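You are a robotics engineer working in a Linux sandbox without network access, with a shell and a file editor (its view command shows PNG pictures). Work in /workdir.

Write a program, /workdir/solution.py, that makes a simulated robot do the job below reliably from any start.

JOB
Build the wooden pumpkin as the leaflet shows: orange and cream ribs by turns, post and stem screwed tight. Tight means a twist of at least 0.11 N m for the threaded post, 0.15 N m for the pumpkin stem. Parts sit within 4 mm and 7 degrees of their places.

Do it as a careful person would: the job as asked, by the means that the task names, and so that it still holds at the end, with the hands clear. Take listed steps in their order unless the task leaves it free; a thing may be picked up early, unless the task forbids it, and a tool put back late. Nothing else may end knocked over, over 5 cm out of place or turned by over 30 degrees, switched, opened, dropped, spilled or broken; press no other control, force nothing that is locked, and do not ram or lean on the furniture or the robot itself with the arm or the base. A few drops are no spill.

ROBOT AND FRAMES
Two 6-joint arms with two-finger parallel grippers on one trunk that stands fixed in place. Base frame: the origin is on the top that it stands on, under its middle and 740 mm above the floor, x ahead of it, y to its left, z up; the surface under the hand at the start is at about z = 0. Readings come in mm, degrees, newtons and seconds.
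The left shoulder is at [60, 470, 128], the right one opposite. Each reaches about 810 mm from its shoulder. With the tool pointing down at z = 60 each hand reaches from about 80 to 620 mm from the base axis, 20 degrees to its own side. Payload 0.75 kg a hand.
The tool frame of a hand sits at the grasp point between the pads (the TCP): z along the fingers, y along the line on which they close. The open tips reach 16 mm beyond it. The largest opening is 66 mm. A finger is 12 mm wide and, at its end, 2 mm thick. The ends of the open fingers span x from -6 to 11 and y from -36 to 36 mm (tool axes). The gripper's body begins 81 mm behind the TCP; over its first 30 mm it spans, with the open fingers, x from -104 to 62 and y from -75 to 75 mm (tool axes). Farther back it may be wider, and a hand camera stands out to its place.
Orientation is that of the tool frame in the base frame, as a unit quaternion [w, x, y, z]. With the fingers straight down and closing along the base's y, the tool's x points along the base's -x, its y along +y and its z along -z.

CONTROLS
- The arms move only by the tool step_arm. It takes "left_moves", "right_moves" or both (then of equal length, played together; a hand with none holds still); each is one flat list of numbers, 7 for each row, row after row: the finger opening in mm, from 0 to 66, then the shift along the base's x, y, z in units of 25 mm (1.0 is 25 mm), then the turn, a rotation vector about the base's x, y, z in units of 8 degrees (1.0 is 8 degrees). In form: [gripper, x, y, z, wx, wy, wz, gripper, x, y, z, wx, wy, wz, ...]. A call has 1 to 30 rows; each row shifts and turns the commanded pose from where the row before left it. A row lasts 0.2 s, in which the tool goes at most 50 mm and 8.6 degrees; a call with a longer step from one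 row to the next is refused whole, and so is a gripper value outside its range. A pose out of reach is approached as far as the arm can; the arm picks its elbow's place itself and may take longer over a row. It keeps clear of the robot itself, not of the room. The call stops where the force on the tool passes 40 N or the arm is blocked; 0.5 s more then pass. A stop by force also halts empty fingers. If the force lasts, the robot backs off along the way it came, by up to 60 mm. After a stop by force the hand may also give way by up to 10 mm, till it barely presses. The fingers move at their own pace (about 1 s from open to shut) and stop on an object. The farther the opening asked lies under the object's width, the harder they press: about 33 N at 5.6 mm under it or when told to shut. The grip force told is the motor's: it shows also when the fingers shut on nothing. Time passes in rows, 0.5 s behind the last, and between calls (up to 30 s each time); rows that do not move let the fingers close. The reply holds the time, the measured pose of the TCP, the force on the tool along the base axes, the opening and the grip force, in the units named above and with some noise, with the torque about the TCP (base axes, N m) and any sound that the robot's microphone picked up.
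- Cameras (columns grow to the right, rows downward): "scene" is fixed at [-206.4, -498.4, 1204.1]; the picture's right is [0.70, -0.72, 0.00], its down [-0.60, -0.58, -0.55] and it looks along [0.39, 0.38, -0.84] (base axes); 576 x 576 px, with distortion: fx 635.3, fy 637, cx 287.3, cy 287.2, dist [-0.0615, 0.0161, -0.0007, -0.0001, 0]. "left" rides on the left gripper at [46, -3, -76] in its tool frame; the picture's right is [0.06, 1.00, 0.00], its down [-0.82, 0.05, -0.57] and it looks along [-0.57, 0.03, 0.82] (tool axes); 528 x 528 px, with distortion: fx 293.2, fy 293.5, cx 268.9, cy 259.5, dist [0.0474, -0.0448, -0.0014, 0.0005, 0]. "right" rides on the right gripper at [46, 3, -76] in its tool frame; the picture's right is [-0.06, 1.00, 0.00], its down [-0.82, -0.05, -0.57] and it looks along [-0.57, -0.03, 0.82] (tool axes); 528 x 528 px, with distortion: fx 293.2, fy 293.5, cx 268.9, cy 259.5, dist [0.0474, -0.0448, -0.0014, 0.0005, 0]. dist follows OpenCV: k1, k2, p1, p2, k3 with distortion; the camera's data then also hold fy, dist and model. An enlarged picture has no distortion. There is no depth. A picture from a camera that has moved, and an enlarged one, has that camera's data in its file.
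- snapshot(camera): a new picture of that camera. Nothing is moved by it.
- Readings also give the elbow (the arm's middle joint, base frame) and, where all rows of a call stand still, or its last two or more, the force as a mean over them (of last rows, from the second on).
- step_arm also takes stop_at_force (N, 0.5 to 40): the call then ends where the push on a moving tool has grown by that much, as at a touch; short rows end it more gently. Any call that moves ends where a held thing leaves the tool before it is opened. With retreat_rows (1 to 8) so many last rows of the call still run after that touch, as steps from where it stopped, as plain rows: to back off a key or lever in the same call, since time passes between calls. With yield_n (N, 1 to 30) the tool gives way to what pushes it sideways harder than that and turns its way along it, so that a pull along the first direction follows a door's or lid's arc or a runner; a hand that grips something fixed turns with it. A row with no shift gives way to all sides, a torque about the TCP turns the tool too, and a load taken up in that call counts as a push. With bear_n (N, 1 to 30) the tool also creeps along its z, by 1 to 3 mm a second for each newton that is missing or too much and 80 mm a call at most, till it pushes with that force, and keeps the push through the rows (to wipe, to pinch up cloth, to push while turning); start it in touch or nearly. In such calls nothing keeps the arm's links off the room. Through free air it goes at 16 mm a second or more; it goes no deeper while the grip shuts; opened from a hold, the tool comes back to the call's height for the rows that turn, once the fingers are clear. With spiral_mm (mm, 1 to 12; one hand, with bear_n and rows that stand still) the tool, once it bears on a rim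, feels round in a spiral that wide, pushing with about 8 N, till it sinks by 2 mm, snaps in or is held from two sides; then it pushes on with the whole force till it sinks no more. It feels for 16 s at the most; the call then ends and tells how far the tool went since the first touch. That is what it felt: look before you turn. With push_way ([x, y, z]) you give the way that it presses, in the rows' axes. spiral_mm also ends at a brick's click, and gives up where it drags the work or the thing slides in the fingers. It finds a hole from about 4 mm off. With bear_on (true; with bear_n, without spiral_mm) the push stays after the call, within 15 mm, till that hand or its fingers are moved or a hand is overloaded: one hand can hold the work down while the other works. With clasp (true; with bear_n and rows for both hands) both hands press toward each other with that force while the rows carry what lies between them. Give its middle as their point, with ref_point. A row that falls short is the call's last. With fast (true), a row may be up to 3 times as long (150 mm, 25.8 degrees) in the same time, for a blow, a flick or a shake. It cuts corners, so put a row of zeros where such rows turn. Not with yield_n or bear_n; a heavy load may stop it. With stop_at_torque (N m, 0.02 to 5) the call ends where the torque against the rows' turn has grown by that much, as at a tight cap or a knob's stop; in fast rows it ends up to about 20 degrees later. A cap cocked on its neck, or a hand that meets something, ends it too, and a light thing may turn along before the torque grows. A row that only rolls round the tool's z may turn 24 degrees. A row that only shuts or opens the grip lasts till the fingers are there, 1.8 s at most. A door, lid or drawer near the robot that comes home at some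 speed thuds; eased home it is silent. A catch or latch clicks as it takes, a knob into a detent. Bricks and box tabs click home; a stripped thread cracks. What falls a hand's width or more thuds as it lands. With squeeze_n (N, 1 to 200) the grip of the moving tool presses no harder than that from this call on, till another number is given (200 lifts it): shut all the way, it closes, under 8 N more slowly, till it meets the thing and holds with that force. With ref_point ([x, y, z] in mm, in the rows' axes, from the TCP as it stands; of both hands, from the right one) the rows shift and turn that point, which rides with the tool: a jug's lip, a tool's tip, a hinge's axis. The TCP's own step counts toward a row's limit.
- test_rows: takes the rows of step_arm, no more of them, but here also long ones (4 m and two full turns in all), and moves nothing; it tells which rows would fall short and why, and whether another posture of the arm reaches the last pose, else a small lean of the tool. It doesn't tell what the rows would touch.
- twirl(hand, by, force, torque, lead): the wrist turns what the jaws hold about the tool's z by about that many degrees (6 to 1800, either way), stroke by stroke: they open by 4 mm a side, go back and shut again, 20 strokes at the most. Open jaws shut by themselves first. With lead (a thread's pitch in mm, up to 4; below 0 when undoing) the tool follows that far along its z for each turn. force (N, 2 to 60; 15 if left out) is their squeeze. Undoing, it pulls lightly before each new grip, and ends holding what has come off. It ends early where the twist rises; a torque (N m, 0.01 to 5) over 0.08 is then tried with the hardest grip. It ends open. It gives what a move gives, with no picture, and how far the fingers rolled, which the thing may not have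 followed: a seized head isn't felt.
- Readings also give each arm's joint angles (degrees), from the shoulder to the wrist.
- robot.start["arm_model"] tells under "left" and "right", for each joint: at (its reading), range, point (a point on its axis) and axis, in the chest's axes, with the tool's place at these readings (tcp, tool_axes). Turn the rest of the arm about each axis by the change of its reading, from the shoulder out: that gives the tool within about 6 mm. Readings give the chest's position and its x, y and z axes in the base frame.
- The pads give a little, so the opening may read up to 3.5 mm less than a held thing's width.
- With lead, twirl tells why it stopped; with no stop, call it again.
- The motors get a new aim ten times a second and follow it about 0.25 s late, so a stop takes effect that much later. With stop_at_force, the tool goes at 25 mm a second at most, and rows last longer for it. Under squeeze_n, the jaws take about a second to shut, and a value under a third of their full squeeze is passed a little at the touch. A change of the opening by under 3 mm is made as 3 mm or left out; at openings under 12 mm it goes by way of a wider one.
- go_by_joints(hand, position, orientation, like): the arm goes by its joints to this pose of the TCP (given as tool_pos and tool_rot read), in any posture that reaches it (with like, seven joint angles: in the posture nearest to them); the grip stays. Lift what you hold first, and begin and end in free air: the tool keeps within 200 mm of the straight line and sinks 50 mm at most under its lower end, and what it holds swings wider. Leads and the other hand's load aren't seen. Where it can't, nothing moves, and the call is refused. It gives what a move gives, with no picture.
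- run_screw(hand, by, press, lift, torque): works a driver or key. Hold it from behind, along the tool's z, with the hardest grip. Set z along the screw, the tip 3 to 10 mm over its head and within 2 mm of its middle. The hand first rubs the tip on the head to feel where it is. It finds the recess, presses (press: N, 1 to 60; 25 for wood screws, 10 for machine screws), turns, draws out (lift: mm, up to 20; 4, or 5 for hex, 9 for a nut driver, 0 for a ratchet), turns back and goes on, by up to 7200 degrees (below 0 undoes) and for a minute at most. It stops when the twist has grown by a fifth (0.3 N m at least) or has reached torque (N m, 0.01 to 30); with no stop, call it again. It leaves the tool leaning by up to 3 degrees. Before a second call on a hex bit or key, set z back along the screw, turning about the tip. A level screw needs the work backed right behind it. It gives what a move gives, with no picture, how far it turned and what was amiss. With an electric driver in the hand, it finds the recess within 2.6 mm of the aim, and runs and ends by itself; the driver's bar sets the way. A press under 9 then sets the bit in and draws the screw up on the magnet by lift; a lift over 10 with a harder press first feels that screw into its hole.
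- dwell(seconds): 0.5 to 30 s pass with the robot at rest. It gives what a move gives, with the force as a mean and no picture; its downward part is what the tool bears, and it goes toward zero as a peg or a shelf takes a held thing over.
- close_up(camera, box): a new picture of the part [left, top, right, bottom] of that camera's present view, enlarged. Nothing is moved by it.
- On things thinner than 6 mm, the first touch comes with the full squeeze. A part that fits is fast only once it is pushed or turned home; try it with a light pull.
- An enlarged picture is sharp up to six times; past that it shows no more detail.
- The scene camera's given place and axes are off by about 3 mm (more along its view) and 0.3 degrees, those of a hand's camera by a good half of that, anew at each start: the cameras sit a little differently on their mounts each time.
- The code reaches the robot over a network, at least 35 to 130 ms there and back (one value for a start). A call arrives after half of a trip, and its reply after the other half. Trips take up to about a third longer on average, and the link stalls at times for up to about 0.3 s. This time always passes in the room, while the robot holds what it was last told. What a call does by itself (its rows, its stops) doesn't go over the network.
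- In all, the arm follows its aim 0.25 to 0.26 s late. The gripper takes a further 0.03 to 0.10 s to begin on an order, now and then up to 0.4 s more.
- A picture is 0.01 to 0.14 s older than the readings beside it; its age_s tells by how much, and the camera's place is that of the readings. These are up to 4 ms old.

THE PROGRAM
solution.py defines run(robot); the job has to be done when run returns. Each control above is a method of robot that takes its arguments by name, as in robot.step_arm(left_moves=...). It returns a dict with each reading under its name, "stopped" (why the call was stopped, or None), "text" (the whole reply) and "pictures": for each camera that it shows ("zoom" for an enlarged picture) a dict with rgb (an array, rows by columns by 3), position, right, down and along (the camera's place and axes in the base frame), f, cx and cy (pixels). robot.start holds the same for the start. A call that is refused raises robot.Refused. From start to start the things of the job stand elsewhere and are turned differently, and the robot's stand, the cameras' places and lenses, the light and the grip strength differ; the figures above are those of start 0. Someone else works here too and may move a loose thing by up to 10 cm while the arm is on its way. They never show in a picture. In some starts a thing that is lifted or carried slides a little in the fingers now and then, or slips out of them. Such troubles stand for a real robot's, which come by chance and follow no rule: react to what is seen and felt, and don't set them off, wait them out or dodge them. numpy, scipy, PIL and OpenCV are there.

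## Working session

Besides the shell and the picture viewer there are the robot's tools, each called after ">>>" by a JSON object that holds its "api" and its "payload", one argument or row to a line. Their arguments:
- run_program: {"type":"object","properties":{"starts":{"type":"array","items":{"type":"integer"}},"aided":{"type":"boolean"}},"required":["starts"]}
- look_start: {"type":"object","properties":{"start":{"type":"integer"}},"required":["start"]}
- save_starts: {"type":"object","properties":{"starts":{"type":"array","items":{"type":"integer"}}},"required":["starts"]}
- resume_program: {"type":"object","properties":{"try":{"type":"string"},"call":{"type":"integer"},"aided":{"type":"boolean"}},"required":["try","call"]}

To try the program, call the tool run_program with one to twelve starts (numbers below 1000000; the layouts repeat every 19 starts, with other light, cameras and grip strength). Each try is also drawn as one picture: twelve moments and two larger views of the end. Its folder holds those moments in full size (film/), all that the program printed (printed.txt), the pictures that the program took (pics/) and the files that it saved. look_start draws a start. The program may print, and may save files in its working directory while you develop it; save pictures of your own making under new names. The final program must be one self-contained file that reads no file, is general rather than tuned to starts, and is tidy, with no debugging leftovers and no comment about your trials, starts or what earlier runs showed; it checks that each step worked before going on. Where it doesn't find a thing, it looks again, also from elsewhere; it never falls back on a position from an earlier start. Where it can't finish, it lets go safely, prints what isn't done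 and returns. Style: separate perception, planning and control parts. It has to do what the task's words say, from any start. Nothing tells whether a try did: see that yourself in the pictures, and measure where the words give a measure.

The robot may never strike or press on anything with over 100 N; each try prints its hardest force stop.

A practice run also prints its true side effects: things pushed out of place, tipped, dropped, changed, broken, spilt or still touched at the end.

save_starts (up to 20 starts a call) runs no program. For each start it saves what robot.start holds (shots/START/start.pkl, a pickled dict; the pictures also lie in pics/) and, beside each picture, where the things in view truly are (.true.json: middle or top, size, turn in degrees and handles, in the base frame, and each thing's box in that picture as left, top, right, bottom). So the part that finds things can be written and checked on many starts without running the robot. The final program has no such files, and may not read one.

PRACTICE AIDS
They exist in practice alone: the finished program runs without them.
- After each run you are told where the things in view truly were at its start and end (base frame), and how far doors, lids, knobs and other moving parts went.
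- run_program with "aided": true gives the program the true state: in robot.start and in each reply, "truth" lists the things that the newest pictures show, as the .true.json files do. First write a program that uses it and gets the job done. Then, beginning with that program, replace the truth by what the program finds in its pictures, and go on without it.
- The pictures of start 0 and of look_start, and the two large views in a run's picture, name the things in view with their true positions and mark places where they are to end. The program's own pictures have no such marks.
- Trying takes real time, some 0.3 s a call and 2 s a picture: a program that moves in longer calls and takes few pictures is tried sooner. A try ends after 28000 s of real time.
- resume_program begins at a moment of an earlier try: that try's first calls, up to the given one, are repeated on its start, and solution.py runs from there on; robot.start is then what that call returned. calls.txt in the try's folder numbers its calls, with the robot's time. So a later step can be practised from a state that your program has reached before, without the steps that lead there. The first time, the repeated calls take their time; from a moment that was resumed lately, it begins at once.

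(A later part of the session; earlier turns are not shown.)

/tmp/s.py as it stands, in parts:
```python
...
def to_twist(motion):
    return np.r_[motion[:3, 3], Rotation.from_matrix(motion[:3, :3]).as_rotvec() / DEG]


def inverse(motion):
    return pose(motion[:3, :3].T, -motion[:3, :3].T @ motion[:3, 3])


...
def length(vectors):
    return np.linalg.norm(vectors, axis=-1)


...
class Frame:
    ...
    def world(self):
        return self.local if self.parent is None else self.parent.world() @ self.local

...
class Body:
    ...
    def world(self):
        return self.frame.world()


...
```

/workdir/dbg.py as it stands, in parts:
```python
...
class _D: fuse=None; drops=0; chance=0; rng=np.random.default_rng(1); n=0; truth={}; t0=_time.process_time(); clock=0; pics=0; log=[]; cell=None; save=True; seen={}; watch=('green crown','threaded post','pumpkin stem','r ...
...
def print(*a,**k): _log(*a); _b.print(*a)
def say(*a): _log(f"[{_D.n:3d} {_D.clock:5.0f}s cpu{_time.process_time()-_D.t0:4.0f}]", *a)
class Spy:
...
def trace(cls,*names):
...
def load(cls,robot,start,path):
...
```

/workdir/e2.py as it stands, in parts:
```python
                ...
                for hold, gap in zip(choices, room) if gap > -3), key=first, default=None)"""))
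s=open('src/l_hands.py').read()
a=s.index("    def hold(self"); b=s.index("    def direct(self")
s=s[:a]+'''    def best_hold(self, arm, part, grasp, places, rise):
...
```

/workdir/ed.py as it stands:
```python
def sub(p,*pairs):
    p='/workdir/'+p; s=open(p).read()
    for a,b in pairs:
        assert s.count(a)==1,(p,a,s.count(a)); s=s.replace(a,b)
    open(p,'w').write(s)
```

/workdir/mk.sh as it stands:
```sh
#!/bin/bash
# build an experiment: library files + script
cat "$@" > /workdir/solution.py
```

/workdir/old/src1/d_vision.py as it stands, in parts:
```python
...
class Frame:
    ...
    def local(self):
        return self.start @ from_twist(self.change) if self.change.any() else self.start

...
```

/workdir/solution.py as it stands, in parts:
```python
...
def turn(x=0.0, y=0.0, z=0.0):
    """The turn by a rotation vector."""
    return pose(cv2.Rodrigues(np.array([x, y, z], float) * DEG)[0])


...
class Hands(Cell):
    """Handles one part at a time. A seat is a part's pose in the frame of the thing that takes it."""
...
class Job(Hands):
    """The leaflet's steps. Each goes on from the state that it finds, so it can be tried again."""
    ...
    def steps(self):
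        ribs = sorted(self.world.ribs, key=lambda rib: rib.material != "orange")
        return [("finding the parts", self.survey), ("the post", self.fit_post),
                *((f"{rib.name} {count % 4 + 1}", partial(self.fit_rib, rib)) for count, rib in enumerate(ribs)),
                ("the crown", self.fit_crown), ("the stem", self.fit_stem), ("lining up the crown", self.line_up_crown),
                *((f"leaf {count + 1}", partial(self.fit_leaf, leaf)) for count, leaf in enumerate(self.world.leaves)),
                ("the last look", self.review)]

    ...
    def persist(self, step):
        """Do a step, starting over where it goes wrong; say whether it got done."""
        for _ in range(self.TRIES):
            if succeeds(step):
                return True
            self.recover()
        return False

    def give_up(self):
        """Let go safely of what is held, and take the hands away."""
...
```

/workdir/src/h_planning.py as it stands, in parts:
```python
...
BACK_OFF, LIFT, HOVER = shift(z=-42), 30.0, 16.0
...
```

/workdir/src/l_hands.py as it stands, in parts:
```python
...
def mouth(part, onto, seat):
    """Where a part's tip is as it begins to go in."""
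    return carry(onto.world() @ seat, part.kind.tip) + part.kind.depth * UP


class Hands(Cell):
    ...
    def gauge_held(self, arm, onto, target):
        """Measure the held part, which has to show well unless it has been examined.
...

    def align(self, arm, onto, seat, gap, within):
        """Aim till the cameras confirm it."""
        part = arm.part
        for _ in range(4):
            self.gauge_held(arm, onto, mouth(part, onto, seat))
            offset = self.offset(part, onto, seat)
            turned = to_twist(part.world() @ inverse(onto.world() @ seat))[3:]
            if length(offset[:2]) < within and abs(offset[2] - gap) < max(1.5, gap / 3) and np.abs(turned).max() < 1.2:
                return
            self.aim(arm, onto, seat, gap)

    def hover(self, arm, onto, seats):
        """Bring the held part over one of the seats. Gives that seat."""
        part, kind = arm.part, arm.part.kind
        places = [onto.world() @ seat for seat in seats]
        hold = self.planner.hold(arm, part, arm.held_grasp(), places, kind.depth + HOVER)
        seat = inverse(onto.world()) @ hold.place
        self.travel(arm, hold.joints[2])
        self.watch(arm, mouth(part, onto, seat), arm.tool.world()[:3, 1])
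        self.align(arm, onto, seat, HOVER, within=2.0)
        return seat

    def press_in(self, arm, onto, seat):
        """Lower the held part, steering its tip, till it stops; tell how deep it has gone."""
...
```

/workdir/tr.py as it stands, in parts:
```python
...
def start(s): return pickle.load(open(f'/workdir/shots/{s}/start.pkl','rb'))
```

View /workdir/m.png

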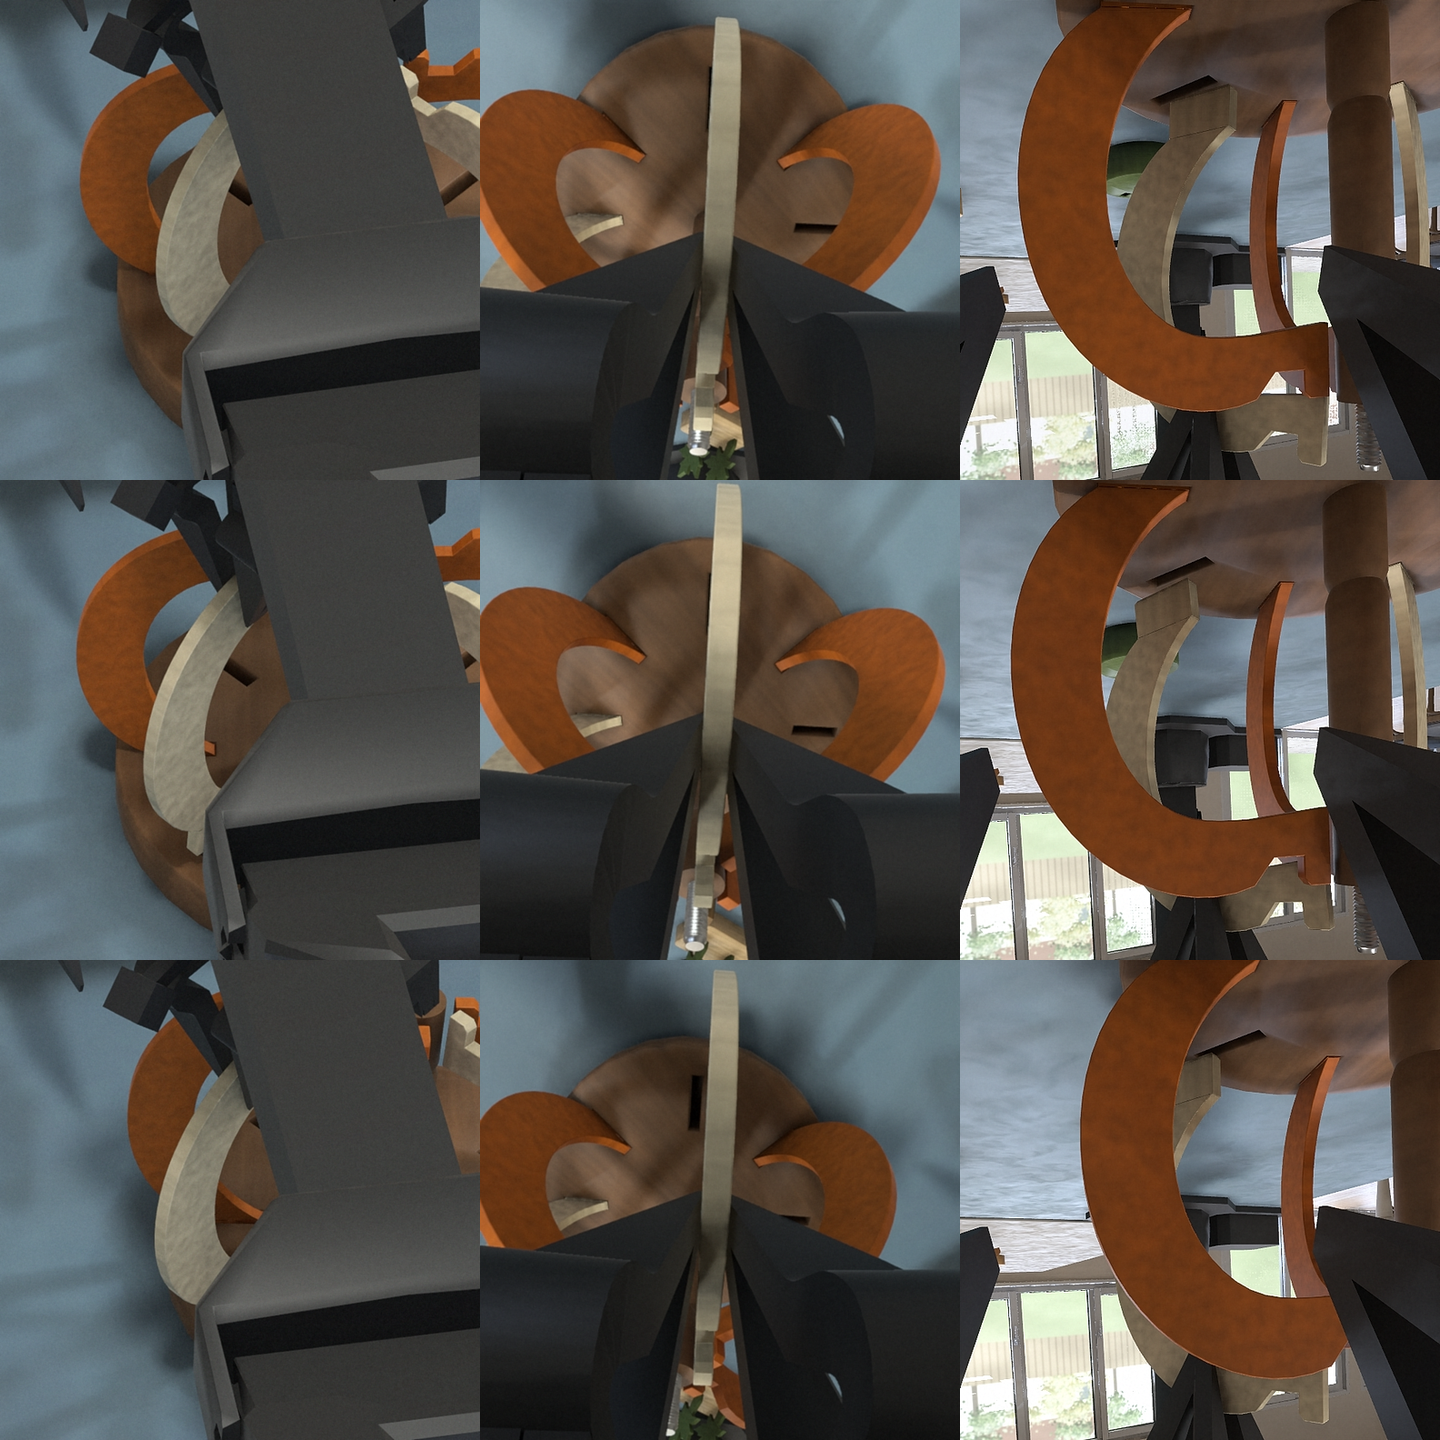

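```bash
cd /workdir; python3 - <<'E'
import json,numpy as np
from scipy.spatial.transform import Rotation as R
def cam(n):
    j=json.load(open(f'runs/081_start2010/pics/{n}_zoom.json'))
    return np.array([j['right'],j['down'],j['along']]).T,np.array(j['position'])
r0,p0=cam(661)
for n in (656,661,671,685,719):
    r,p=cam(n); print(n,p,np.round(R.from_matrix(r@r0.T).as_rotvec(degrees=True),1))
E
cat src/d_vision.py | sed -n 130,279p
```

```text
656 [319.4  65.4 236.4] [-0.2 -0.2  0.4]
661 [320.5  66.6 242. ] [-0. -0. -0.]
671 [322.7  67.2 230.1] [-0.8  0.2 -0.7]
685 [318.7  58.7 235.8] [ 4.7 -2.  -0.3]
719 [318.6  65.9 232.9] [ 1.  -0.9  0.8]
    def __init__(self, bodies=(), balls=np.zeros((0, 4))):
        self.bodies, self.balls = bodies, balls

    def hide(self, points, eye, owner=None, margin=1.0):
        balls = self.balls[length(self.balls[:, :3] - eye) > self.balls[:, 3] + 4]
        middles, rays = balls[:, :3] - eye, points - eye
        along = np.clip(unit(rays) @ middles.T, 0, length(rays)[:, None])
        apart = (middles ** 2).sum(1) + along * (along - 2 * unit(rays) @ middles.T)
        result = (apart < (balls[:, 3] + margin) ** 2).any(1)
        for body in self.bodies:
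            shape, into = body.shape, inverse(body.world())
            grow = -0.6 if body is owner else margin
            starts = carry(into, points)
            ways = carry(into, eye) - starts
            ways = np.where(np.abs(ways) < 1e-6, 1e-6, ways)
            one, other = (shape.low - grow - starts) / ways, (shape.high + grow - starts) / ways
            enter = np.maximum(np.minimum(one, other).max(1), (0 if body is owner else 4 * margin) / length(ways))
            leave = np.minimum(np.maximum(one, other).min(1), 1)
            crossing = np.flatnonzero((enter < leave) & ~result)
            if len(crossing):
                steps = enter[crossing, None] + (leave - enter)[crossing, None] * np.linspace(0.02, 0.98, 24)
                inside = shape.distance(starts[crossing, None] + steps[..., None] * ways[crossing, None]) < grow
                result[crossing] = inside.any(1)
        return result


def edges_seen(shape, eye):
    """The edge points that face an eye, given in the shape's frame; the ways out across them; the outer ones."""
    toward = unit(eye - shape.points)
    facing_a, facing_b = (shape.normal_a * toward).sum(1), (shape.normal_b * toward).sum(1)
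    rim = shape.kinds >= Shape.HOLE
    outer = ~rim & ((facing_a > 0) != (facing_b > 0))
    crease = (shape.kinds == Shape.SHARP) & (np.minimum(facing_a, facing_b) > 0.2)
    index = np.flatnonzero((outer | crease | (rim & (facing_a > 0.15)))
                           & (np.abs((shape.directions * toward).sum(1)) < 0.97))
    outward = shape.normal_b[index] + shape.normal_a[index] * ~rim[index, None]
    across = unit(np.cross(shape.directions[index], toward[index]))
    return index, across * np.where((across * outward).sum(1) < 0, -1, 1)[:, None], outer[index]


class Contour:
    """The edge points of a body that one view should show, and where the picture has them."""
    STEP = 0.5

    def __init__(self, body, view, blockers):
        self.body, self.view = body, view
        shape, own = body.shape, body.world()
        index, across, outer = edges_seen(shape, carry(inverse(own), view.eye()))
        lifted = shape.points[index] + 1.5 * (shape.kinds[index, None] >= Shape.HOLE) * shape.normal_a[index]
        shown = view.contains(view.project(shape.points[index], own))
        shown[shown] = ~blockers.hide(carry(own, lifted[shown]), view.eye(), owner=body)
        self.index, self.across, self.outer = index[shown], across[shown], outer[shown]
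        self.points, self.directions = shape.points[self.index], shape.directions[self.index]
        self.dark, self.rim = shape.kinds[self.index] == Shape.HOLE, shape.kinds[self.index] >= Shape.HOLE
        self.scale = view.scale(carry(own, shape.middle))
        self.tolerance = max(1.3, 0.5 * self.scale, view.focal[0] / 1500)

    def match(self, millimetres):
        """Look across each edge point, this far to either side, for the edge in the picture."""
        view, own = self.view, self.body.world()
        self.reach = reach = np.clip(millimetres * self.scale, 2, 40)
        pixels = view.project(self.points, own)
        ways = unit(view.project(self.points + 0.2 * self.directions, own) - pixels)
        normals = np.c_[ways[:, 1], -ways[:, 0]]
        normals *= np.sign(((view.project(self.points + 0.2 * self.across, own) - pixels) * normals).sum(1))[:, None]
        offsets = np.arange(-np.ceil(reach) - 2.5, np.ceil(reach) + 2.6, self.STEP)
        lines = pixels[:, None] + offsets[:, None] * normals[:, None]
        profile = sum(sample(view.features, lines + side * ways[:, None]) for side in (-1.2, 0, 1.2)) / 3
        step = profile[:, 7:-3] - profile[:, 3:-7]
        contrast = np.where(self.dark[:, None], np.maximum(step[..., 0], 0), length(step * [1.0, 2.5, 1.5]))
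        score = contrast / (contrast + 0.15)
        if self.body.material:
            likeness = sample(view.mask(self.body.material), lines)
            inside, outside = likeness[:, 1:-9], likeness[:, 9:-1]
            score *= np.where(self.rim[:, None], 0.4 + 0.6 * outside,
                              (0.3 + 0.7 * inside) * np.where(self.outer[:, None], 1 - 0.3 * outside, 0.7))
        offsets = offsets[5:-5]
        peak = np.zeros(contrast.shape, bool)
        peak[:, 1:-1] = (contrast[:, 1:-1] >= contrast[:, :-2]) & (contrast[:, 1:-1] > contrast[:, 2:])
        score *= peak & (contrast > 0.05)
        rows, best = np.arange(len(pixels)), np.argmax(score * np.exp(-0.7 * (offsets / reach) ** 2), 1)
        left, middle, right = (contrast[rows, np.clip(best + k, 0, len(offsets) - 1)] for k in (-1, 0, 1))
        nudge = np.clip(0.5 * (left - right) / np.minimum(left - 2 * middle + right, -1e-6), -0.5, 0.5)
        self.normals, self.strength, self.contrast = normals, score[rows, best], middle
        self.found = pixels + normals * (offsets[best] + self.STEP * nudge)[:, None]

    def misses(self):
        return ((self.found - self.view.project(self.points, self.body.world())) * self.normals).sum(1)

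    def hits(self):
        return (np.abs(self.misses()) < self.tolerance) & (self.strength > 0.12) & (self.contrast > 0.15 * self.rim)

    def slopes(self, frames):
        """How the edge points move across their edges, in pixels, as each of the frames shifts and turns."""
        camera, places = self.view.frame.world(), carry(self.body.world(), self.points)
        seen = carry(inverse(camera), places)
        scaled = self.normals * self.view.focal / seen[:, 2:]
        pull = np.c_[scaled, -(scaled * seen[:, :2]).sum(1) / seen[:, 2]] @ camera[:3, :3].T
        result = np.zeros((len(places), len(frames), 6))
        for k, frame in enumerate(frames):
            sign = (frame in self.body.frame.chain()) - (frame in self.view.frame.chain())
            if sign:
                own = frame.world()
                result[:, k] = sign * TWIST_UNITS * np.c_[pull @ own[:3, :3],
                                                          np.cross(places - own[:3, 3], pull) @ own[:3, :3]]
        return result.reshape(len(places), -1)


class Fit:
    """Moves frames till the bodies' edges lie on the edges in all the views.

    `slacks` tells for each frame that may move how far off it may be, in mm and degrees of its own axes.
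    `reach` is how many mm off the edges may be at first.
    """

    def __init__(self, views, bodies, slacks, blockers, reach=6.0):
        self.frames, self.starts = list(slacks), [frame.local for frame in slacks]
        self.changes = np.zeros((len(slacks), 6))
        self.prior = 1 / np.maximum(np.concatenate(list(slacks.values())), 1e-3) ** 2
        reaches = [0.8, 0.8]
        while reaches[0] < reach:
            reaches.insert(0, 1.5 * reaches[0])
        for count, reach in enumerate(reaches):
            if count % 3 == 0:
                contours = [Contour(body, view, blockers) for view in views for body in bodies]
                self.contours = [contour for contour in contours if len(contour.points)]
            for contour in self.contours:
                contour.match(reach)
            for share in (1.5, 1.0, 0.7):
                self._improve(share)

    def _improve(self, share):
        matrix, vector = np.diag(self.prior), -self.prior * self.changes.ravel()
        for contour in self.contours:
            misses, slopes, limit = contour.misses(), contour.slopes(self.frames), share * contour.reach
            weights = 2 * contour.strength * np.maximum(1 - (misses / limit) ** 2, 0) ** 2 / max(1.0, limit / 2) ** 2
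            matrix += slopes.T @ (weights[:, None] * slopes)
            vector += slopes.T @ (weights * misses)
        self.information = matrix
        self.changes += np.linalg.solve(matrix, vector).reshape(-1, 6)
        for frame, start, change in zip(self.frames, self.starts, self.changes):
            frame.local = start @ from_twist(change)

    def support(self, *bodies, view=None, rims=False):
        """The share of some bodies' outlines, or of their holes' rims, that lies on an edge; few points count less."""
        hits = np.concatenate([np.zeros(8)] + [c.hits()[c.rim if rims else c.outer] for c in self.contours
                                               if c.body in bodies and view in (None, c.view)])
        return hits.mean()
```

```bash
cd /workdir; grep -n "HOVER\b" src/c_kit.py src/h_planning.py | head -3; python3 - <<'E'
from ed import sub
sub('src/l_hands.py',
('''    def align(self, arm, onto, seat, gap, within):
        """Aim till the cameras confirm it."""
        part = arm.part
        for _ in range(4):
            self.gauge_held(arm, onto, mouth(part, onto, seat))
            offset = self.offset(part, onto, seat)
            turned = to_twist(part.world() @ inverse(onto.world() @ seat))[3:]
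            if length(offset[:2]) < within and abs(offset[2] - gap) < max(1.5, gap / 3) and np.abs(turned).max() < 1.2:
                return
''','''    def align(self, arm, onto, seat, gap, within, slant):
        """Aim till the cameras confirm it, within some mm and some degrees of slant."""
        part = arm.part
        for _ in range(4):
            self.gauge_held(arm, onto, mouth(part, onto, seat))
            offset = self.offset(part, onto, seat)
            turned = np.abs(to_twist(part.world() @ inverse(onto.world() @ seat))[3:]).max()
            if length(offset[:2]) < within and abs(offset[2] - gap) < max(within, gap / 3) and turned < slant:
                return
'''),
('self.align(arm, onto, seat, HOVER, within=2.0)','self.align(arm, onto, seat, HOVER, within=2.0, slant=1.2)'),
('''            self.gauge_held(arm, onto, mouth(part, onto, seat))
            if self.press_in(''','''            self.align(arm, onto, seat, 5, within=4.0, slant=2.5)
            if self.press_in('''))
E
cat x21.py; cat dbg.py | head -90; cat quiet.py
```

```text
src/h_planning.py:146:BACK_OFF, LIFT, HOVER = shift(z=-42), 30.0, 16.0
# dev run in which parts are truly taken with a turned grasp while the program believes the planned one
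trace(Hands,'hand_over','swivel','withdraw','examine')
trace(Job,'recover','take_stock')
_rf=Hands.reach_for; _pk=Hands.pick; _D.picking=False
SPAN={'leaf':(1.0,30,65),'rib':(0.3,12,35),'post':(0.6,8,25),'stem':(0.6,10,40),'crown':(0.5,5,16)}
def _pick(s,part,leg):
    _D.picking=True
    try: _pk(s,part,leg)
    finally: _D.picking=False
def _reach(s,arm,part,grasp):
    p,lo,hi=SPAN[part.name.split()[-1]]
    if _D.picking and not getattr(part,'done',0) and _D.rng.random()<p:
        part.done=1
        for _ in range(12):
            a,z=_D.rng.choice([-1,1])*_D.rng.uniform(lo,hi),-_D.rng.uniform(0,6)*(part.name!='crown')
            g=grasp._replace(place=grasp.place@shift(z=8)@turn(y=a)@shift(z=z-8))
            h=s.planner.best_hold(arm,part,g,[pick_place(part)],LIFT)
            if h and h.cost<4: say('SKEW',part.name,round(a),round(z)); grasp=g; break
    _rf(s,arm,part,grasp)
Hands.pick=_pick; Hands.reach_for=_reach
def run(robot):
    job=Job(Spy(robot)); steps=job.steps(); _D.save=False
    _D.rng=np.random.default_rng(int(abs(robot.start['right_ft_force'][1])*1000+abs(robot.start['left_tool_pos'][0])*10+abs(robot.start['left_tool_pos'][1])*77))
    try:
        while steps and job.persist(steps[0][1]):
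            dump(job,"s%02d"%(16-len(steps))); steps.pop(0); _D.save=True
        if steps: job.give_up(); _b.print("NOT DONE: "+", ".join(n for n,_ in steps))
        else: _b.print("BUILT")
    except Exception: _b.print(_tb.format_exc()[-1200:])
def print(*a,**k): _log(*a)

# ---- development aids ----
import time as _time, pickle as _pickle, os as _os, traceback as _tb
np.set_printoptions(linewidth=220, suppress=True, precision=2)
class _D: fuse=None; drops=0; chance=0; rng=np.random.default_rng(1); n=0; truth={}; t0=_time.process_time(); clock=0; pics=0; log=[]; cell=None; save=True; seen={}; watch=('green crown','threaded post','pumpkin stem','round pumpkin base')
import builtins as _b
def _log(*a):
    with open('log.txt','a') as f: _b.print(*a,file=f)
def print(*a,**k): _log(*a); _b.print(*a)
def say(*a): _log(f"[{_D.n:3d} {_D.clock:5.0f}s cpu{_time.process_time()-_D.t0:4.0f}]", *a)
class Spy:
    def __init__(s, robot): s.r=robot; s.start=robot.start; s.Refused=robot.Refused; s._truth(robot.start)
    def _truth(s, r):
        t=r.get('truth')
        if t:
            _D.truth=t['things'] if isinstance(t,dict) else t
            for x in _D.truth:
                if x['name'] in _D.watch:
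                    now=(*np.round(x['centre']).astype(int).tolist(),round(x['yaw']),round(x['tilt'])); old=_D.seen.get(x['name'],(9999,)*5)
                    if now[3]!=old[3] or np.abs(np.subtract(now,old)).max()>1: _D.seen[x['name']]=now; say('      TRUE',x['name'],now)
    def _sabotage(s,name,k):
        key=next((a for a in k if a.endswith('_moves')),None)
        arm=_D.cell and key and next(a for a in _D.cell.arms if key.startswith(a.side))
        if name!='step_arm' or not arm or not arm.part or _D.fuse is None or k[key][0]>1: return None
        rows=len(k[key])//7
        if _D.fuse>=rows: _D.fuse-=rows; return None
        head=k[key][:7*_D.fuse]; _D.fuse=None; _D.drops+=1; wide=min(66.0,arm.gap+6)
        mv=k[key][len(head):len(head)+14]; mv[0::7]=[wide]*(len(mv)//7)
        s.r.step_arm(**{key:(head+mv)[-210:]}); s.r.step_arm(**{key:[wide,0,0,0,0,0,0]}); z=-arm.tool.world()[:3,2]
        r=s.r.step_arm(**{key:[0.0,0,0,0,0,0,0]}); _D.n+=2; r['stopped']='SABOTAGE '+arm.part.name+f' at {arm.part.world()[:3,3].round()}'
        return r
    def __getattr__(s, name):
        def call(**k):
            r=s._sabotage(name,k) or getattr(s.r,name)(**k); _D.n+=1; _D.clock=r.get('clock',_D.clock); s._truth(r); _D.last=r
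            if 'right_ft_torque' in r: _D.move=r
            if r.get('stopped'): say('STOPPED',name,r['stopped'])
            for a in r:
                if a not in('stopped','text','truth','pictures','taken','clock') and not a.startswith(('left_','right_','chest')) and 'joints allow' not in a and 'times;' not in a: say('NOTE',name,a,':',r[a])
            return r
        return call
def _overlay(fit,view,size=528):
    im=view.rgb.copy(); 
    for c in fit.contours:
        if c.view is not view: continue
        uv=view.project(c.points,c.body.world())
        for p,o in zip(uv,c.hits()): cv2.circle(im,tuple(np.round(p*16).astype(int)),14,(0,255,0) if o else (255,0,255),-1,cv2.LINE_AA,4)
    return cv2.resize(im,(size,size),interpolation=cv2.INTER_AREA)
_Fit=Fit
class Fit(_Fit):
    def __init__(s,views,bodies,slacks,blockers,reach=6.0):
        _Fit.__init__(s,views,bodies,slacks,blockers,reach)
        names={}
        if _D.cell:
            names={t.frame:t.name for t in _D.cell.world.things}
            for a in _D.cell.arms: names[a.tool]=a.side; names[a.pads]='pads'
        _D.pics+=1; tag=f'f{_D.n:04d}_{_D.pics}'
        big=[(names.get(f,'cam'),c) for f,c in zip(s.frames,s.changes) if np.abs(c).max()>0.6]
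        say('  fit',tag,' '.join(f"{names.get(b.frame,'?').split()[-1]}:"+'/'.join(f'{s.support(b,view=v):.2f}' for v in views) for b in bodies if b.material),'|',' '.join(f'{n}{np.round(c,1)}' for n,c in big))
        for b in bodies:
            cs=[c for c in s.contours if c.body is b and c.rim.any()]
            if cs and len(bodies)<3 or cs and b.material=='green' and b.frame in slacks and np.min(slacks[b.frame])>3: say('  rims',tag,names.get(b.frame,'?'),*[f'{c.view.size[0]}:'+np.array2string(np.percentile(c.contrast[c.rim]*(np.abs(c.misses())<c.tolerance)[c.rim],[25,50,75])) for c in cs],round(s.support(b,rims=True),2))
        if _D.save: cv2.imwrite(tag+'.jpg',np.hstack([_overlay(s,v) for v in views])[...,::-1],[cv2.IMWRITE_JPEG_QUALITY,88])
_cell_init=Cell.__init__
def _ci(s,robot): _D.cell=s; _cell_init(s,robot)
Cell.__init__=_ci
def trace(cls,*names):
    for name in names:
        def wrap_(f,name=name):
            def g(s,*a,**k):
                say(name,*[getattr(x,'name',getattr(x,'side','')) for x in (s,*a) if hasattr(x,'name') or hasattr(x,'side')])
                try: return f(s,*a,**k)
                except Trouble as e: say('TROUBLE in',name,':',e); raise
            return g
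        setattr(cls,name,wrap_(getattr(cls,name)))
def truth(*words):
    for t in _D.truth:
        if any(w in t['name'] for w in words): say('  truth',t['name'],t['centre'],'yaw',t['yaw'],'tilt',t['tilt'],t['foot_top_z'])
def show_world(cell):
    for t in cell.world.things:
        if t.frame.parent is None: say('  world',t.name,t.world()[:3,3],round(bearing(t.world()[:,0]),1),'MISSING' if t in cell.world.missing else '')
_learn=Calibration.learn
def _le(s,*a):
    _learn(s,*a); say('  calib',np.array([length(w@to_twist(b@s.chain.tool(s.true(r))@s.mount)) for r,b,w in s.sightings]),s.values[[1,2,3,4,5,18,19,20,21,22,23]])
Calibration.learn=_le
def dump(cell,name):
    """checkpoint of the program's knowledge"""
    w=cell.world; frames=[t.frame for t in w.things]+[a.pads for a in cell.arms]
    st=dict(things=[(t.frame.local,None if t.frame.parent is None else frames.index(t.frame.parent)) for t in w.things],missing=[w.things.index(t) for t in w.missing],
        fixtures=w.fixtures[3:] and [(b.shape.facets[0][0][:,:2],b.shape.far) for b in w.fixtures[3:]],scene=cell.eyes.scene.frame.local,
        arms=[dict(d={k:getattr(a,k) for k in('fix','opening','command','in_step','wanted','play','most_play','owed','read','gap')},cal=a.calibration.values,pads=a.pads.local,colour=cell.eyes.cameras[a].lens.table_colour,

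_loud=print
def print(*a,**k):
    _log(*a)
    if a and str(a[0]).startswith(('BUILT','NOT DONE','Traceback','ERROR')): _b.print(*a)
```

```bash
cd /workdir; cat > x23.py <<'E'
# dev run: the first in-hand estimate before pressing is falsified by 4-8 degrees; logs each look of align
trace(Hands,'hand_over','swivel','withdraw','press_in')
trace(Job,'recover','take_stock')
_al=Hands.align; _gh=Hands.gauge_held; _D.fake=0; _D.al=None
def _align(s,arm,onto,seat,gap,within,slant):
    if gap==5 and 'rib' in arm.part.name and not getattr(arm.part,'faked',0) and _D.rng.random()<0.6:
        arm.part.faked=1; _D.fake=_D.rng.uniform(4,8)*_D.rng.choice([-1,1])
    _D.al=(onto,seat,gap)
    try: _al(s,arm,onto,seat,gap,within,slant)
    finally: _D.al=None
def _gauge_held(s,arm,onto,target):
    _gh(s,arm,onto,target)
    if _D.fake: arm.pads.local=arm.pads.local@turn(y=_D.fake); say('FAKE',round(_D.fake)); _D.fake=0
    if _D.al and _D.al[2]==5:
        onto,seat,gap=_D.al
        say('LOOK',arm.part.name,s.offset(arm.part,onto,seat).round(1),to_twist(arm.part.world()@inverse(onto.world()@seat))[3:].round(1))
Hands.align=_align; Hands.gauge_held=_gauge_held
def run(robot):
    job=Job(Spy(robot)); steps=job.steps(); _D.save=False
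    _D.rng=np.random.default_rng(int(abs(robot.start['right_ft_force'][1])*1000+abs(robot.start['left_tool_pos'][0])*10+abs(robot.start['left_tool_pos'][1])*77))
    try:
        while steps and job.persist(steps[0][1]): steps.pop(0)
        if steps: job.give_up(); print("NOT DONE: "+", ".join(n for n,_ in steps))
        else: print("BUILT")
    except Exception: print(_tb.format_exc()[-1200:])
E
./mk.sh src/[a-y]_*.py dbg.py quiet.py x23.py; python3 -m py_compile solution.py
```

```text
(no output)
```

>>> {"api": "run_program", "payload": {
  "starts": [2010,2015],
  "aided": true
}}

```text
start 2010: the program ran to its end; ended at 1491 s after 1265 calls; force stops 0; side effects: none; picture: runs/082_start2010/film.png
truly, at the start (base frame, mm): round pumpkin base middle [262.0, -48.0, 19.0], turned -70.0 degrees; orange rib middle [487.0, 412.0, 78.0], turned 157.0 degrees; cream rib middle [452.0, 331.0, 78.0], turned 157.0 degrees; orange rib middle [469.0, 372.0, 78.0], turned 157.0 degrees; cream rib middle [519.0, -261.0, 78.0], turned 178.0 degrees; orange rib middle [520.0, -217.0, 78.0], turned 178.0 degrees; cream rib middle [435.0, 291.0, 78.0], turned 157.0 degrees; orange rib middle [517.0, -305.0, 78.0], turned 178.0 degrees; cream rib middle [515.0, -349.0, 78.0], turned 178.0 degrees; green crown middle [249.0, 149.0, 11.0], turned -99.0 degrees; wooden leaf middle [130.0, -311.0, 43.0], turned -158.0 degrees; wooden leaf middle [147.0, -352.0, 43.0], turned -158.0 degrees; threaded post middle [411.0, 253.0, 81.0], turned 67.0 degrees; pumpkin stem middle [185.0, -228.0, 22.0], turned 102.0 degrees; short rib rack middle [511.0, -283.0, 11.0], turned -92.0 degrees; leaf block middle [160.0, -323.0, 11.0], turned -68.0 degrees
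truly, at the end (base frame, mm): round pumpkin base middle [263.0, -48.0, 19.0], turned -70.0 degrees; orange rib middle [284.0, -108.0, 80.0], turned -71.0 degrees; cream rib middle [205.0, -21.0, 80.0], turned 155.0 degrees; orange rib middle [241.0, 11.0, 80.0], turned 109.0 degrees; cream rib middle [235.0, -105.0, 80.0], turned -116.0 degrees; orange rib middle [322.0, -27.0, 80.0], turned 19.0 degrees; cream rib middle [290.0, 9.0, 80.0], turned 64.0 degrees; orange rib middle [203.0, -69.0, 80.0], turned -161.0 degrees; cream rib middle [319.0, -78.0, 80.0], turned -25.0 degrees; green crown middle [262.0, -48.0, 153.0], turned -69.0 degrees; wooden leaf middle [278.0, -89.0, 184.0], turned -69.0 degrees; wooden leaf middle [246.0, -7.0, 184.0], turned 111.0 degrees; threaded post middle [263.0, -48.0, 99.0], turned -80.0 degrees; pumpkin stem middle [263.0, -48.0, 186.0], turned 95.0 degrees; leaf block middle [160.0, -324.0, 11.0], turned -68.0 degrees
BUILT

start 2015: the program ran to its end; ended at 1480 s after 1211 calls; force stops 0; side effects: none; picture: runs/082_start2015/film.png
truly, at the start (base frame, mm): round pumpkin base middle [252.0, -18.0, 19.0], turned -87.0 degrees; orange rib middle [427.0, 394.0, 78.0], turned 163.0 degrees; cream rib middle [402.0, 310.0, 78.0], turned 163.0 degrees; orange rib middle [414.0, 352.0, 78.0], turned 163.0 degrees; cream rib middle [450.0, -313.0, 78.0], turned 143.0 degrees; orange rib middle [477.0, -278.0, 78.0], turned 143.0 degrees; cream rib middle [389.0, 268.0, 78.0], turned 163.0 degrees; orange rib middle [424.0, -348.0, 78.0], turned 143.0 degrees; cream rib middle [397.0, -383.0, 78.0], turned 143.0 degrees; green crown middle [158.0, 149.0, 11.0], turned -96.0 degrees; wooden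 leaf middle [149.0, -188.0, 43.0], turned -178.0 degrees; wooden leaf middle [151.0, -232.0, 43.0], turned -178.0 degrees; threaded post middle [370.0, 228.0, 81.0], turned 73.0 degrees; pumpkin stem middle [327.0, -186.0, 22.0], turned 73.0 degrees; long rib rack middle [396.0, 312.0, 11.0], turned -107.0 degrees; leaf block middle [173.0, -210.0, 11.0], turned -88.0 degrees
truly, at the end (base frame, mm): round pumpkin base middle [253.0, -20.0, 19.0], turned -89.0 degrees; orange rib middle [251.0, 43.0, 80.0], turned 92.0 degrees; cream rib middle [207.0, 24.0, 80.0], turned 137.0 degrees; orange rib middle [189.0, -22.0, 80.0], turned -178.0 degrees; cream rib middle [209.0, -66.0, 80.0], turned -133.0 degrees; orange rib middle [316.0, -18.0, 80.0], turned 2.0 degrees; cream rib middle [296.0, 26.0, 80.0], turned 47.0 degrees; orange rib middle [255.0, -83.0, 80.0], turned -88.0 degrees; cream rib middle [299.0, -64.0, 80.0], turned -44.0 degrees; green crown middle [253.0, -19.0, 153.0], turned -89.0 degrees; wooden leaf middle [254.0, -63.0, 184.0], turned -89.0 degrees; wooden leaf middle [252.0, 25.0, 184.0], turned 91.0 degrees; threaded post middle [253.0, -20.0, 99.0], turned 166.0 degrees; pumpkin stem middle [253.0, -20.0, 186.0], turned 95.0 degrees; short rib rack middle [428.0, -328.0, 11.0], turned -127.0 degrees; long rib rack middle [393.0, 313.0, 11.0], turned -107.0 degrees
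BUILT
```

```bash
cd /workdir; for d in runs/082_*; do echo == $d; grep -E "FAKE|LOOK|press_in|TRUE round|Trouble" $d/log.txt | sed -E 's/ +[0-9]+s cpu *[0-9]+\]/]/; s/ +/ /g; s/round pumpkin //; s/(orange|cream|wooden|threaded|pumpkin|green) //g' | cut -c1-75 | tr '\n' ';' | cut -c1-3000; echo; done
```

```text
== runs/082_start2010
[ 0] TRUE base (262, -48, 19, -70, 0);[ 91] LOOK post [ 0.1 -0.2 5. ] [0.4 0.3 0.3];[ 91] press_in left base;[321] FAKE -4;[321] LOOK rib [ 3.6 -8.4 5.5] [-3.9 -1.2 0.1];[331] LOOK rib [-3.8 9.7 5.7] [4.1 1.5 0.4];[339] LOOK rib [0.2 0.2 5.3] [ 0.3 -0.1 -0.4];[339] press_in left base;[391] FAKE 6;[391] LOOK rib [-4.6 15. 6.2] [ 5.3 1.7 -0.7];[397] LOOK rib [ 5.4 -13.8 5.2] [-5.9 -2.2 0.9];[402] LOOK rib [0.1 0.5 5. ] [ 0.1 -0. -1. ];[402] press_in left base;[464] FAKE 6;[464] LOOK rib [-13.7 -4.9 4.8] [-2.3 6.1 0.6];[471] LOOK rib [13.9 4.9 6.5] [ 2.2 -5.8 -0. ];[480] LOOK rib [0.3 0. 4.8] [-0. -0.2 -0.2];[480] press_in right base;[534] FAKE -6;[534] LOOK rib [-13.4 -5.5 5.9] [-2. 6.1 -0.1];[540] LOOK rib [14.2 5. 5.4] [ 2. -5.8 -0.1];[547] LOOK rib [-0.1 -0. 5.2] [-0. -0.3 -0. ];[547] press_in right base;[606] FAKE 7;[606] LOOK rib [-15.3 7.9 7.5] [3.9 6.5 0.1];[613] LOOK rib [15.8 -7.4 4.7] [-3.4 -6.5 -0.1];[619] LOOK rib [-0.5 0.4 4.3] [ 0. -0.1 0. ];[619] press_in left base;[647] LOOK rib [-1.2 -0.8 5.1] [-0.3 0.8 0.8];[647] press_in left base;[706] LOOK rib [-0. 0.2 5.4] [-0. 1.1 -0.9];[706] press_in left base;[766] FAKE -7;[766] LOOK rib [ 6.9 13.1 6.7] [ 6.6 -3. -0.7];[774] LOOK rib [ -6.5 -14. 4.3] [-6.6 2.7 0.4];[779] LOOK rib [-0.3 -0.2 4.3] [ 0.1 0.3 -0. ];[779] press_in right base;[837] LOOK rib [-0.3 0.1 4.7] [-0. -0.1 0.8];[837] press_in right base;[893] LOOK crown [-0.2 -0.3 5.5] [-0.2 0. -0.1];[893] press_in left post;[953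] LOOK stem [ 0.6 -0.6 5.4] [ 0.5 -0. -0. ];[953] press_in right post;[1188] LOOK leaf [-0.3 -0.5 4.3] [0.1 0. 0.9];[1188] press_in right crown;[1241] LOOK leaf [-0.2 0.1 4.9] [-0.8 0.2 -0.2];[1241] press_in right crown;

== runs/082_start2015
[ 0] TRUE base (252, -18, 19, -87, 0);[ 87] LOOK post [-0. 0.9 3.9] [ 1.1 -0.3 -1.4];[ 87] press_in left base;[173] TRUE base (252, -19, 19, -88, 0);[264] TRUE base (253, -20, 19, -89, 0);[312] FAKE 4;[312] LOOK rib [-0.4 9.6 5.8] [ 3.7 -0.3 -0.6];[316] LOOK rib [-0.2 -9.4 3.7] [-4.3 0. -0.4];[321] LOOK rib [-0.4 -0.2 4.9] [ 0.2 -0.1 0.3];[321] press_in left base;[375] FAKE 7;[375] LOOK rib [-16.9 -0.1 6.4] [0.4 6.5 0.8];[382] LOOK rib [16.6 0.5 5. ] [ 0.2 -6.7 -0.4];[389] LOOK rib [-0.2 0.4 4.5] [-0.2 -0.3 -0. ];[389] press_in left base;[403] TRUE base (253, -20, 19, -88, 0);[453] LOOK rib [1.6 0.7 8.8] [ 0.2 0.3 -0.2];[453] press_in right base;[508] LOOK rib [ 0.2 -0.3 5.3] [0.4 0.1 0.9];[508] press_in right base;[565] FAKE 7;[565] LOOK rib [-11.1 11.5 6.1] [ 4.2 4. -0.1];[573] LOOK rib [ 10.6 -10.6 5.3] [-3.9 -4.7 -0.1];[579] LOOK rib [-0. -0.2 4.3] [-0.8 -0.2 -0. ];[579] press_in left base;[635] LOOK rib [-0.1 0.4 4.4] [0.2 0.1 0.7];[635] press_in left base;[695] LOOK rib [0.5 0. 5.5] [-0.2 0.1 0.2];[695] press_in right base;[712] TRUE base (253, -20, 19, -89, 0);[760] FAKE 5;[760] LOOK rib [ 7.5 -8. 5.8] [-3.5 -3.4 0. ];[765] LOOK rib [-8.1 8.2 4.8] [ 3.4 3.6 -0.1];[769] LOOK rib [0.2 0.3 6.2] [0.4 0.1 0.1];[769] press_in right base;[832] LOOK crown [-0.7 -0.2 4.8] [ 0.3 -0.1 -0.2];[832] press_in left post;[892] LOOK stem [-0.4 -0.2 5.2] [ 0.4 -0.3 0. ];[892] press_in right post;[968] TRUE base (253, -20, 19, -88, 0);[1076] TRUE base (253, -20, 19, -89, 0);[1118] LOOK leaf [-0.9 -0.8 5.1] [-0.6 0.7 0.5];[1118] press_in right crown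;[1132] TRUE base (253, -20, 19, -88, 0);[1174] LOOK leaf [-0.4 0.4 4.9] [-0.3 -0.1 0.1];[1174] press_in right crown;[1182] TRUE base (253, -20, 19, -89, 0);[1188] LOOK leaf [-0.3 0.9 6.2] [1.2 0.5 1.2];[1188] press_in right crown;
```

```bash
cd /workdir && cat src/*.py > solution.py && awk 'length>120' solution.py; python3 lint.py solution.py; python3 -m py_compile solution.py && cp solution.py old/final_v5.py && rm -rf old/src_v5 && cp -r src old/src_v5; md5sum solution.py; grep -c "truth\|pickle\|_D\." solution.py
```

```text
unused run 2639
undefined set()
5aa637baeb9e23f61df6401e1e24bb83  solution.py
0
```

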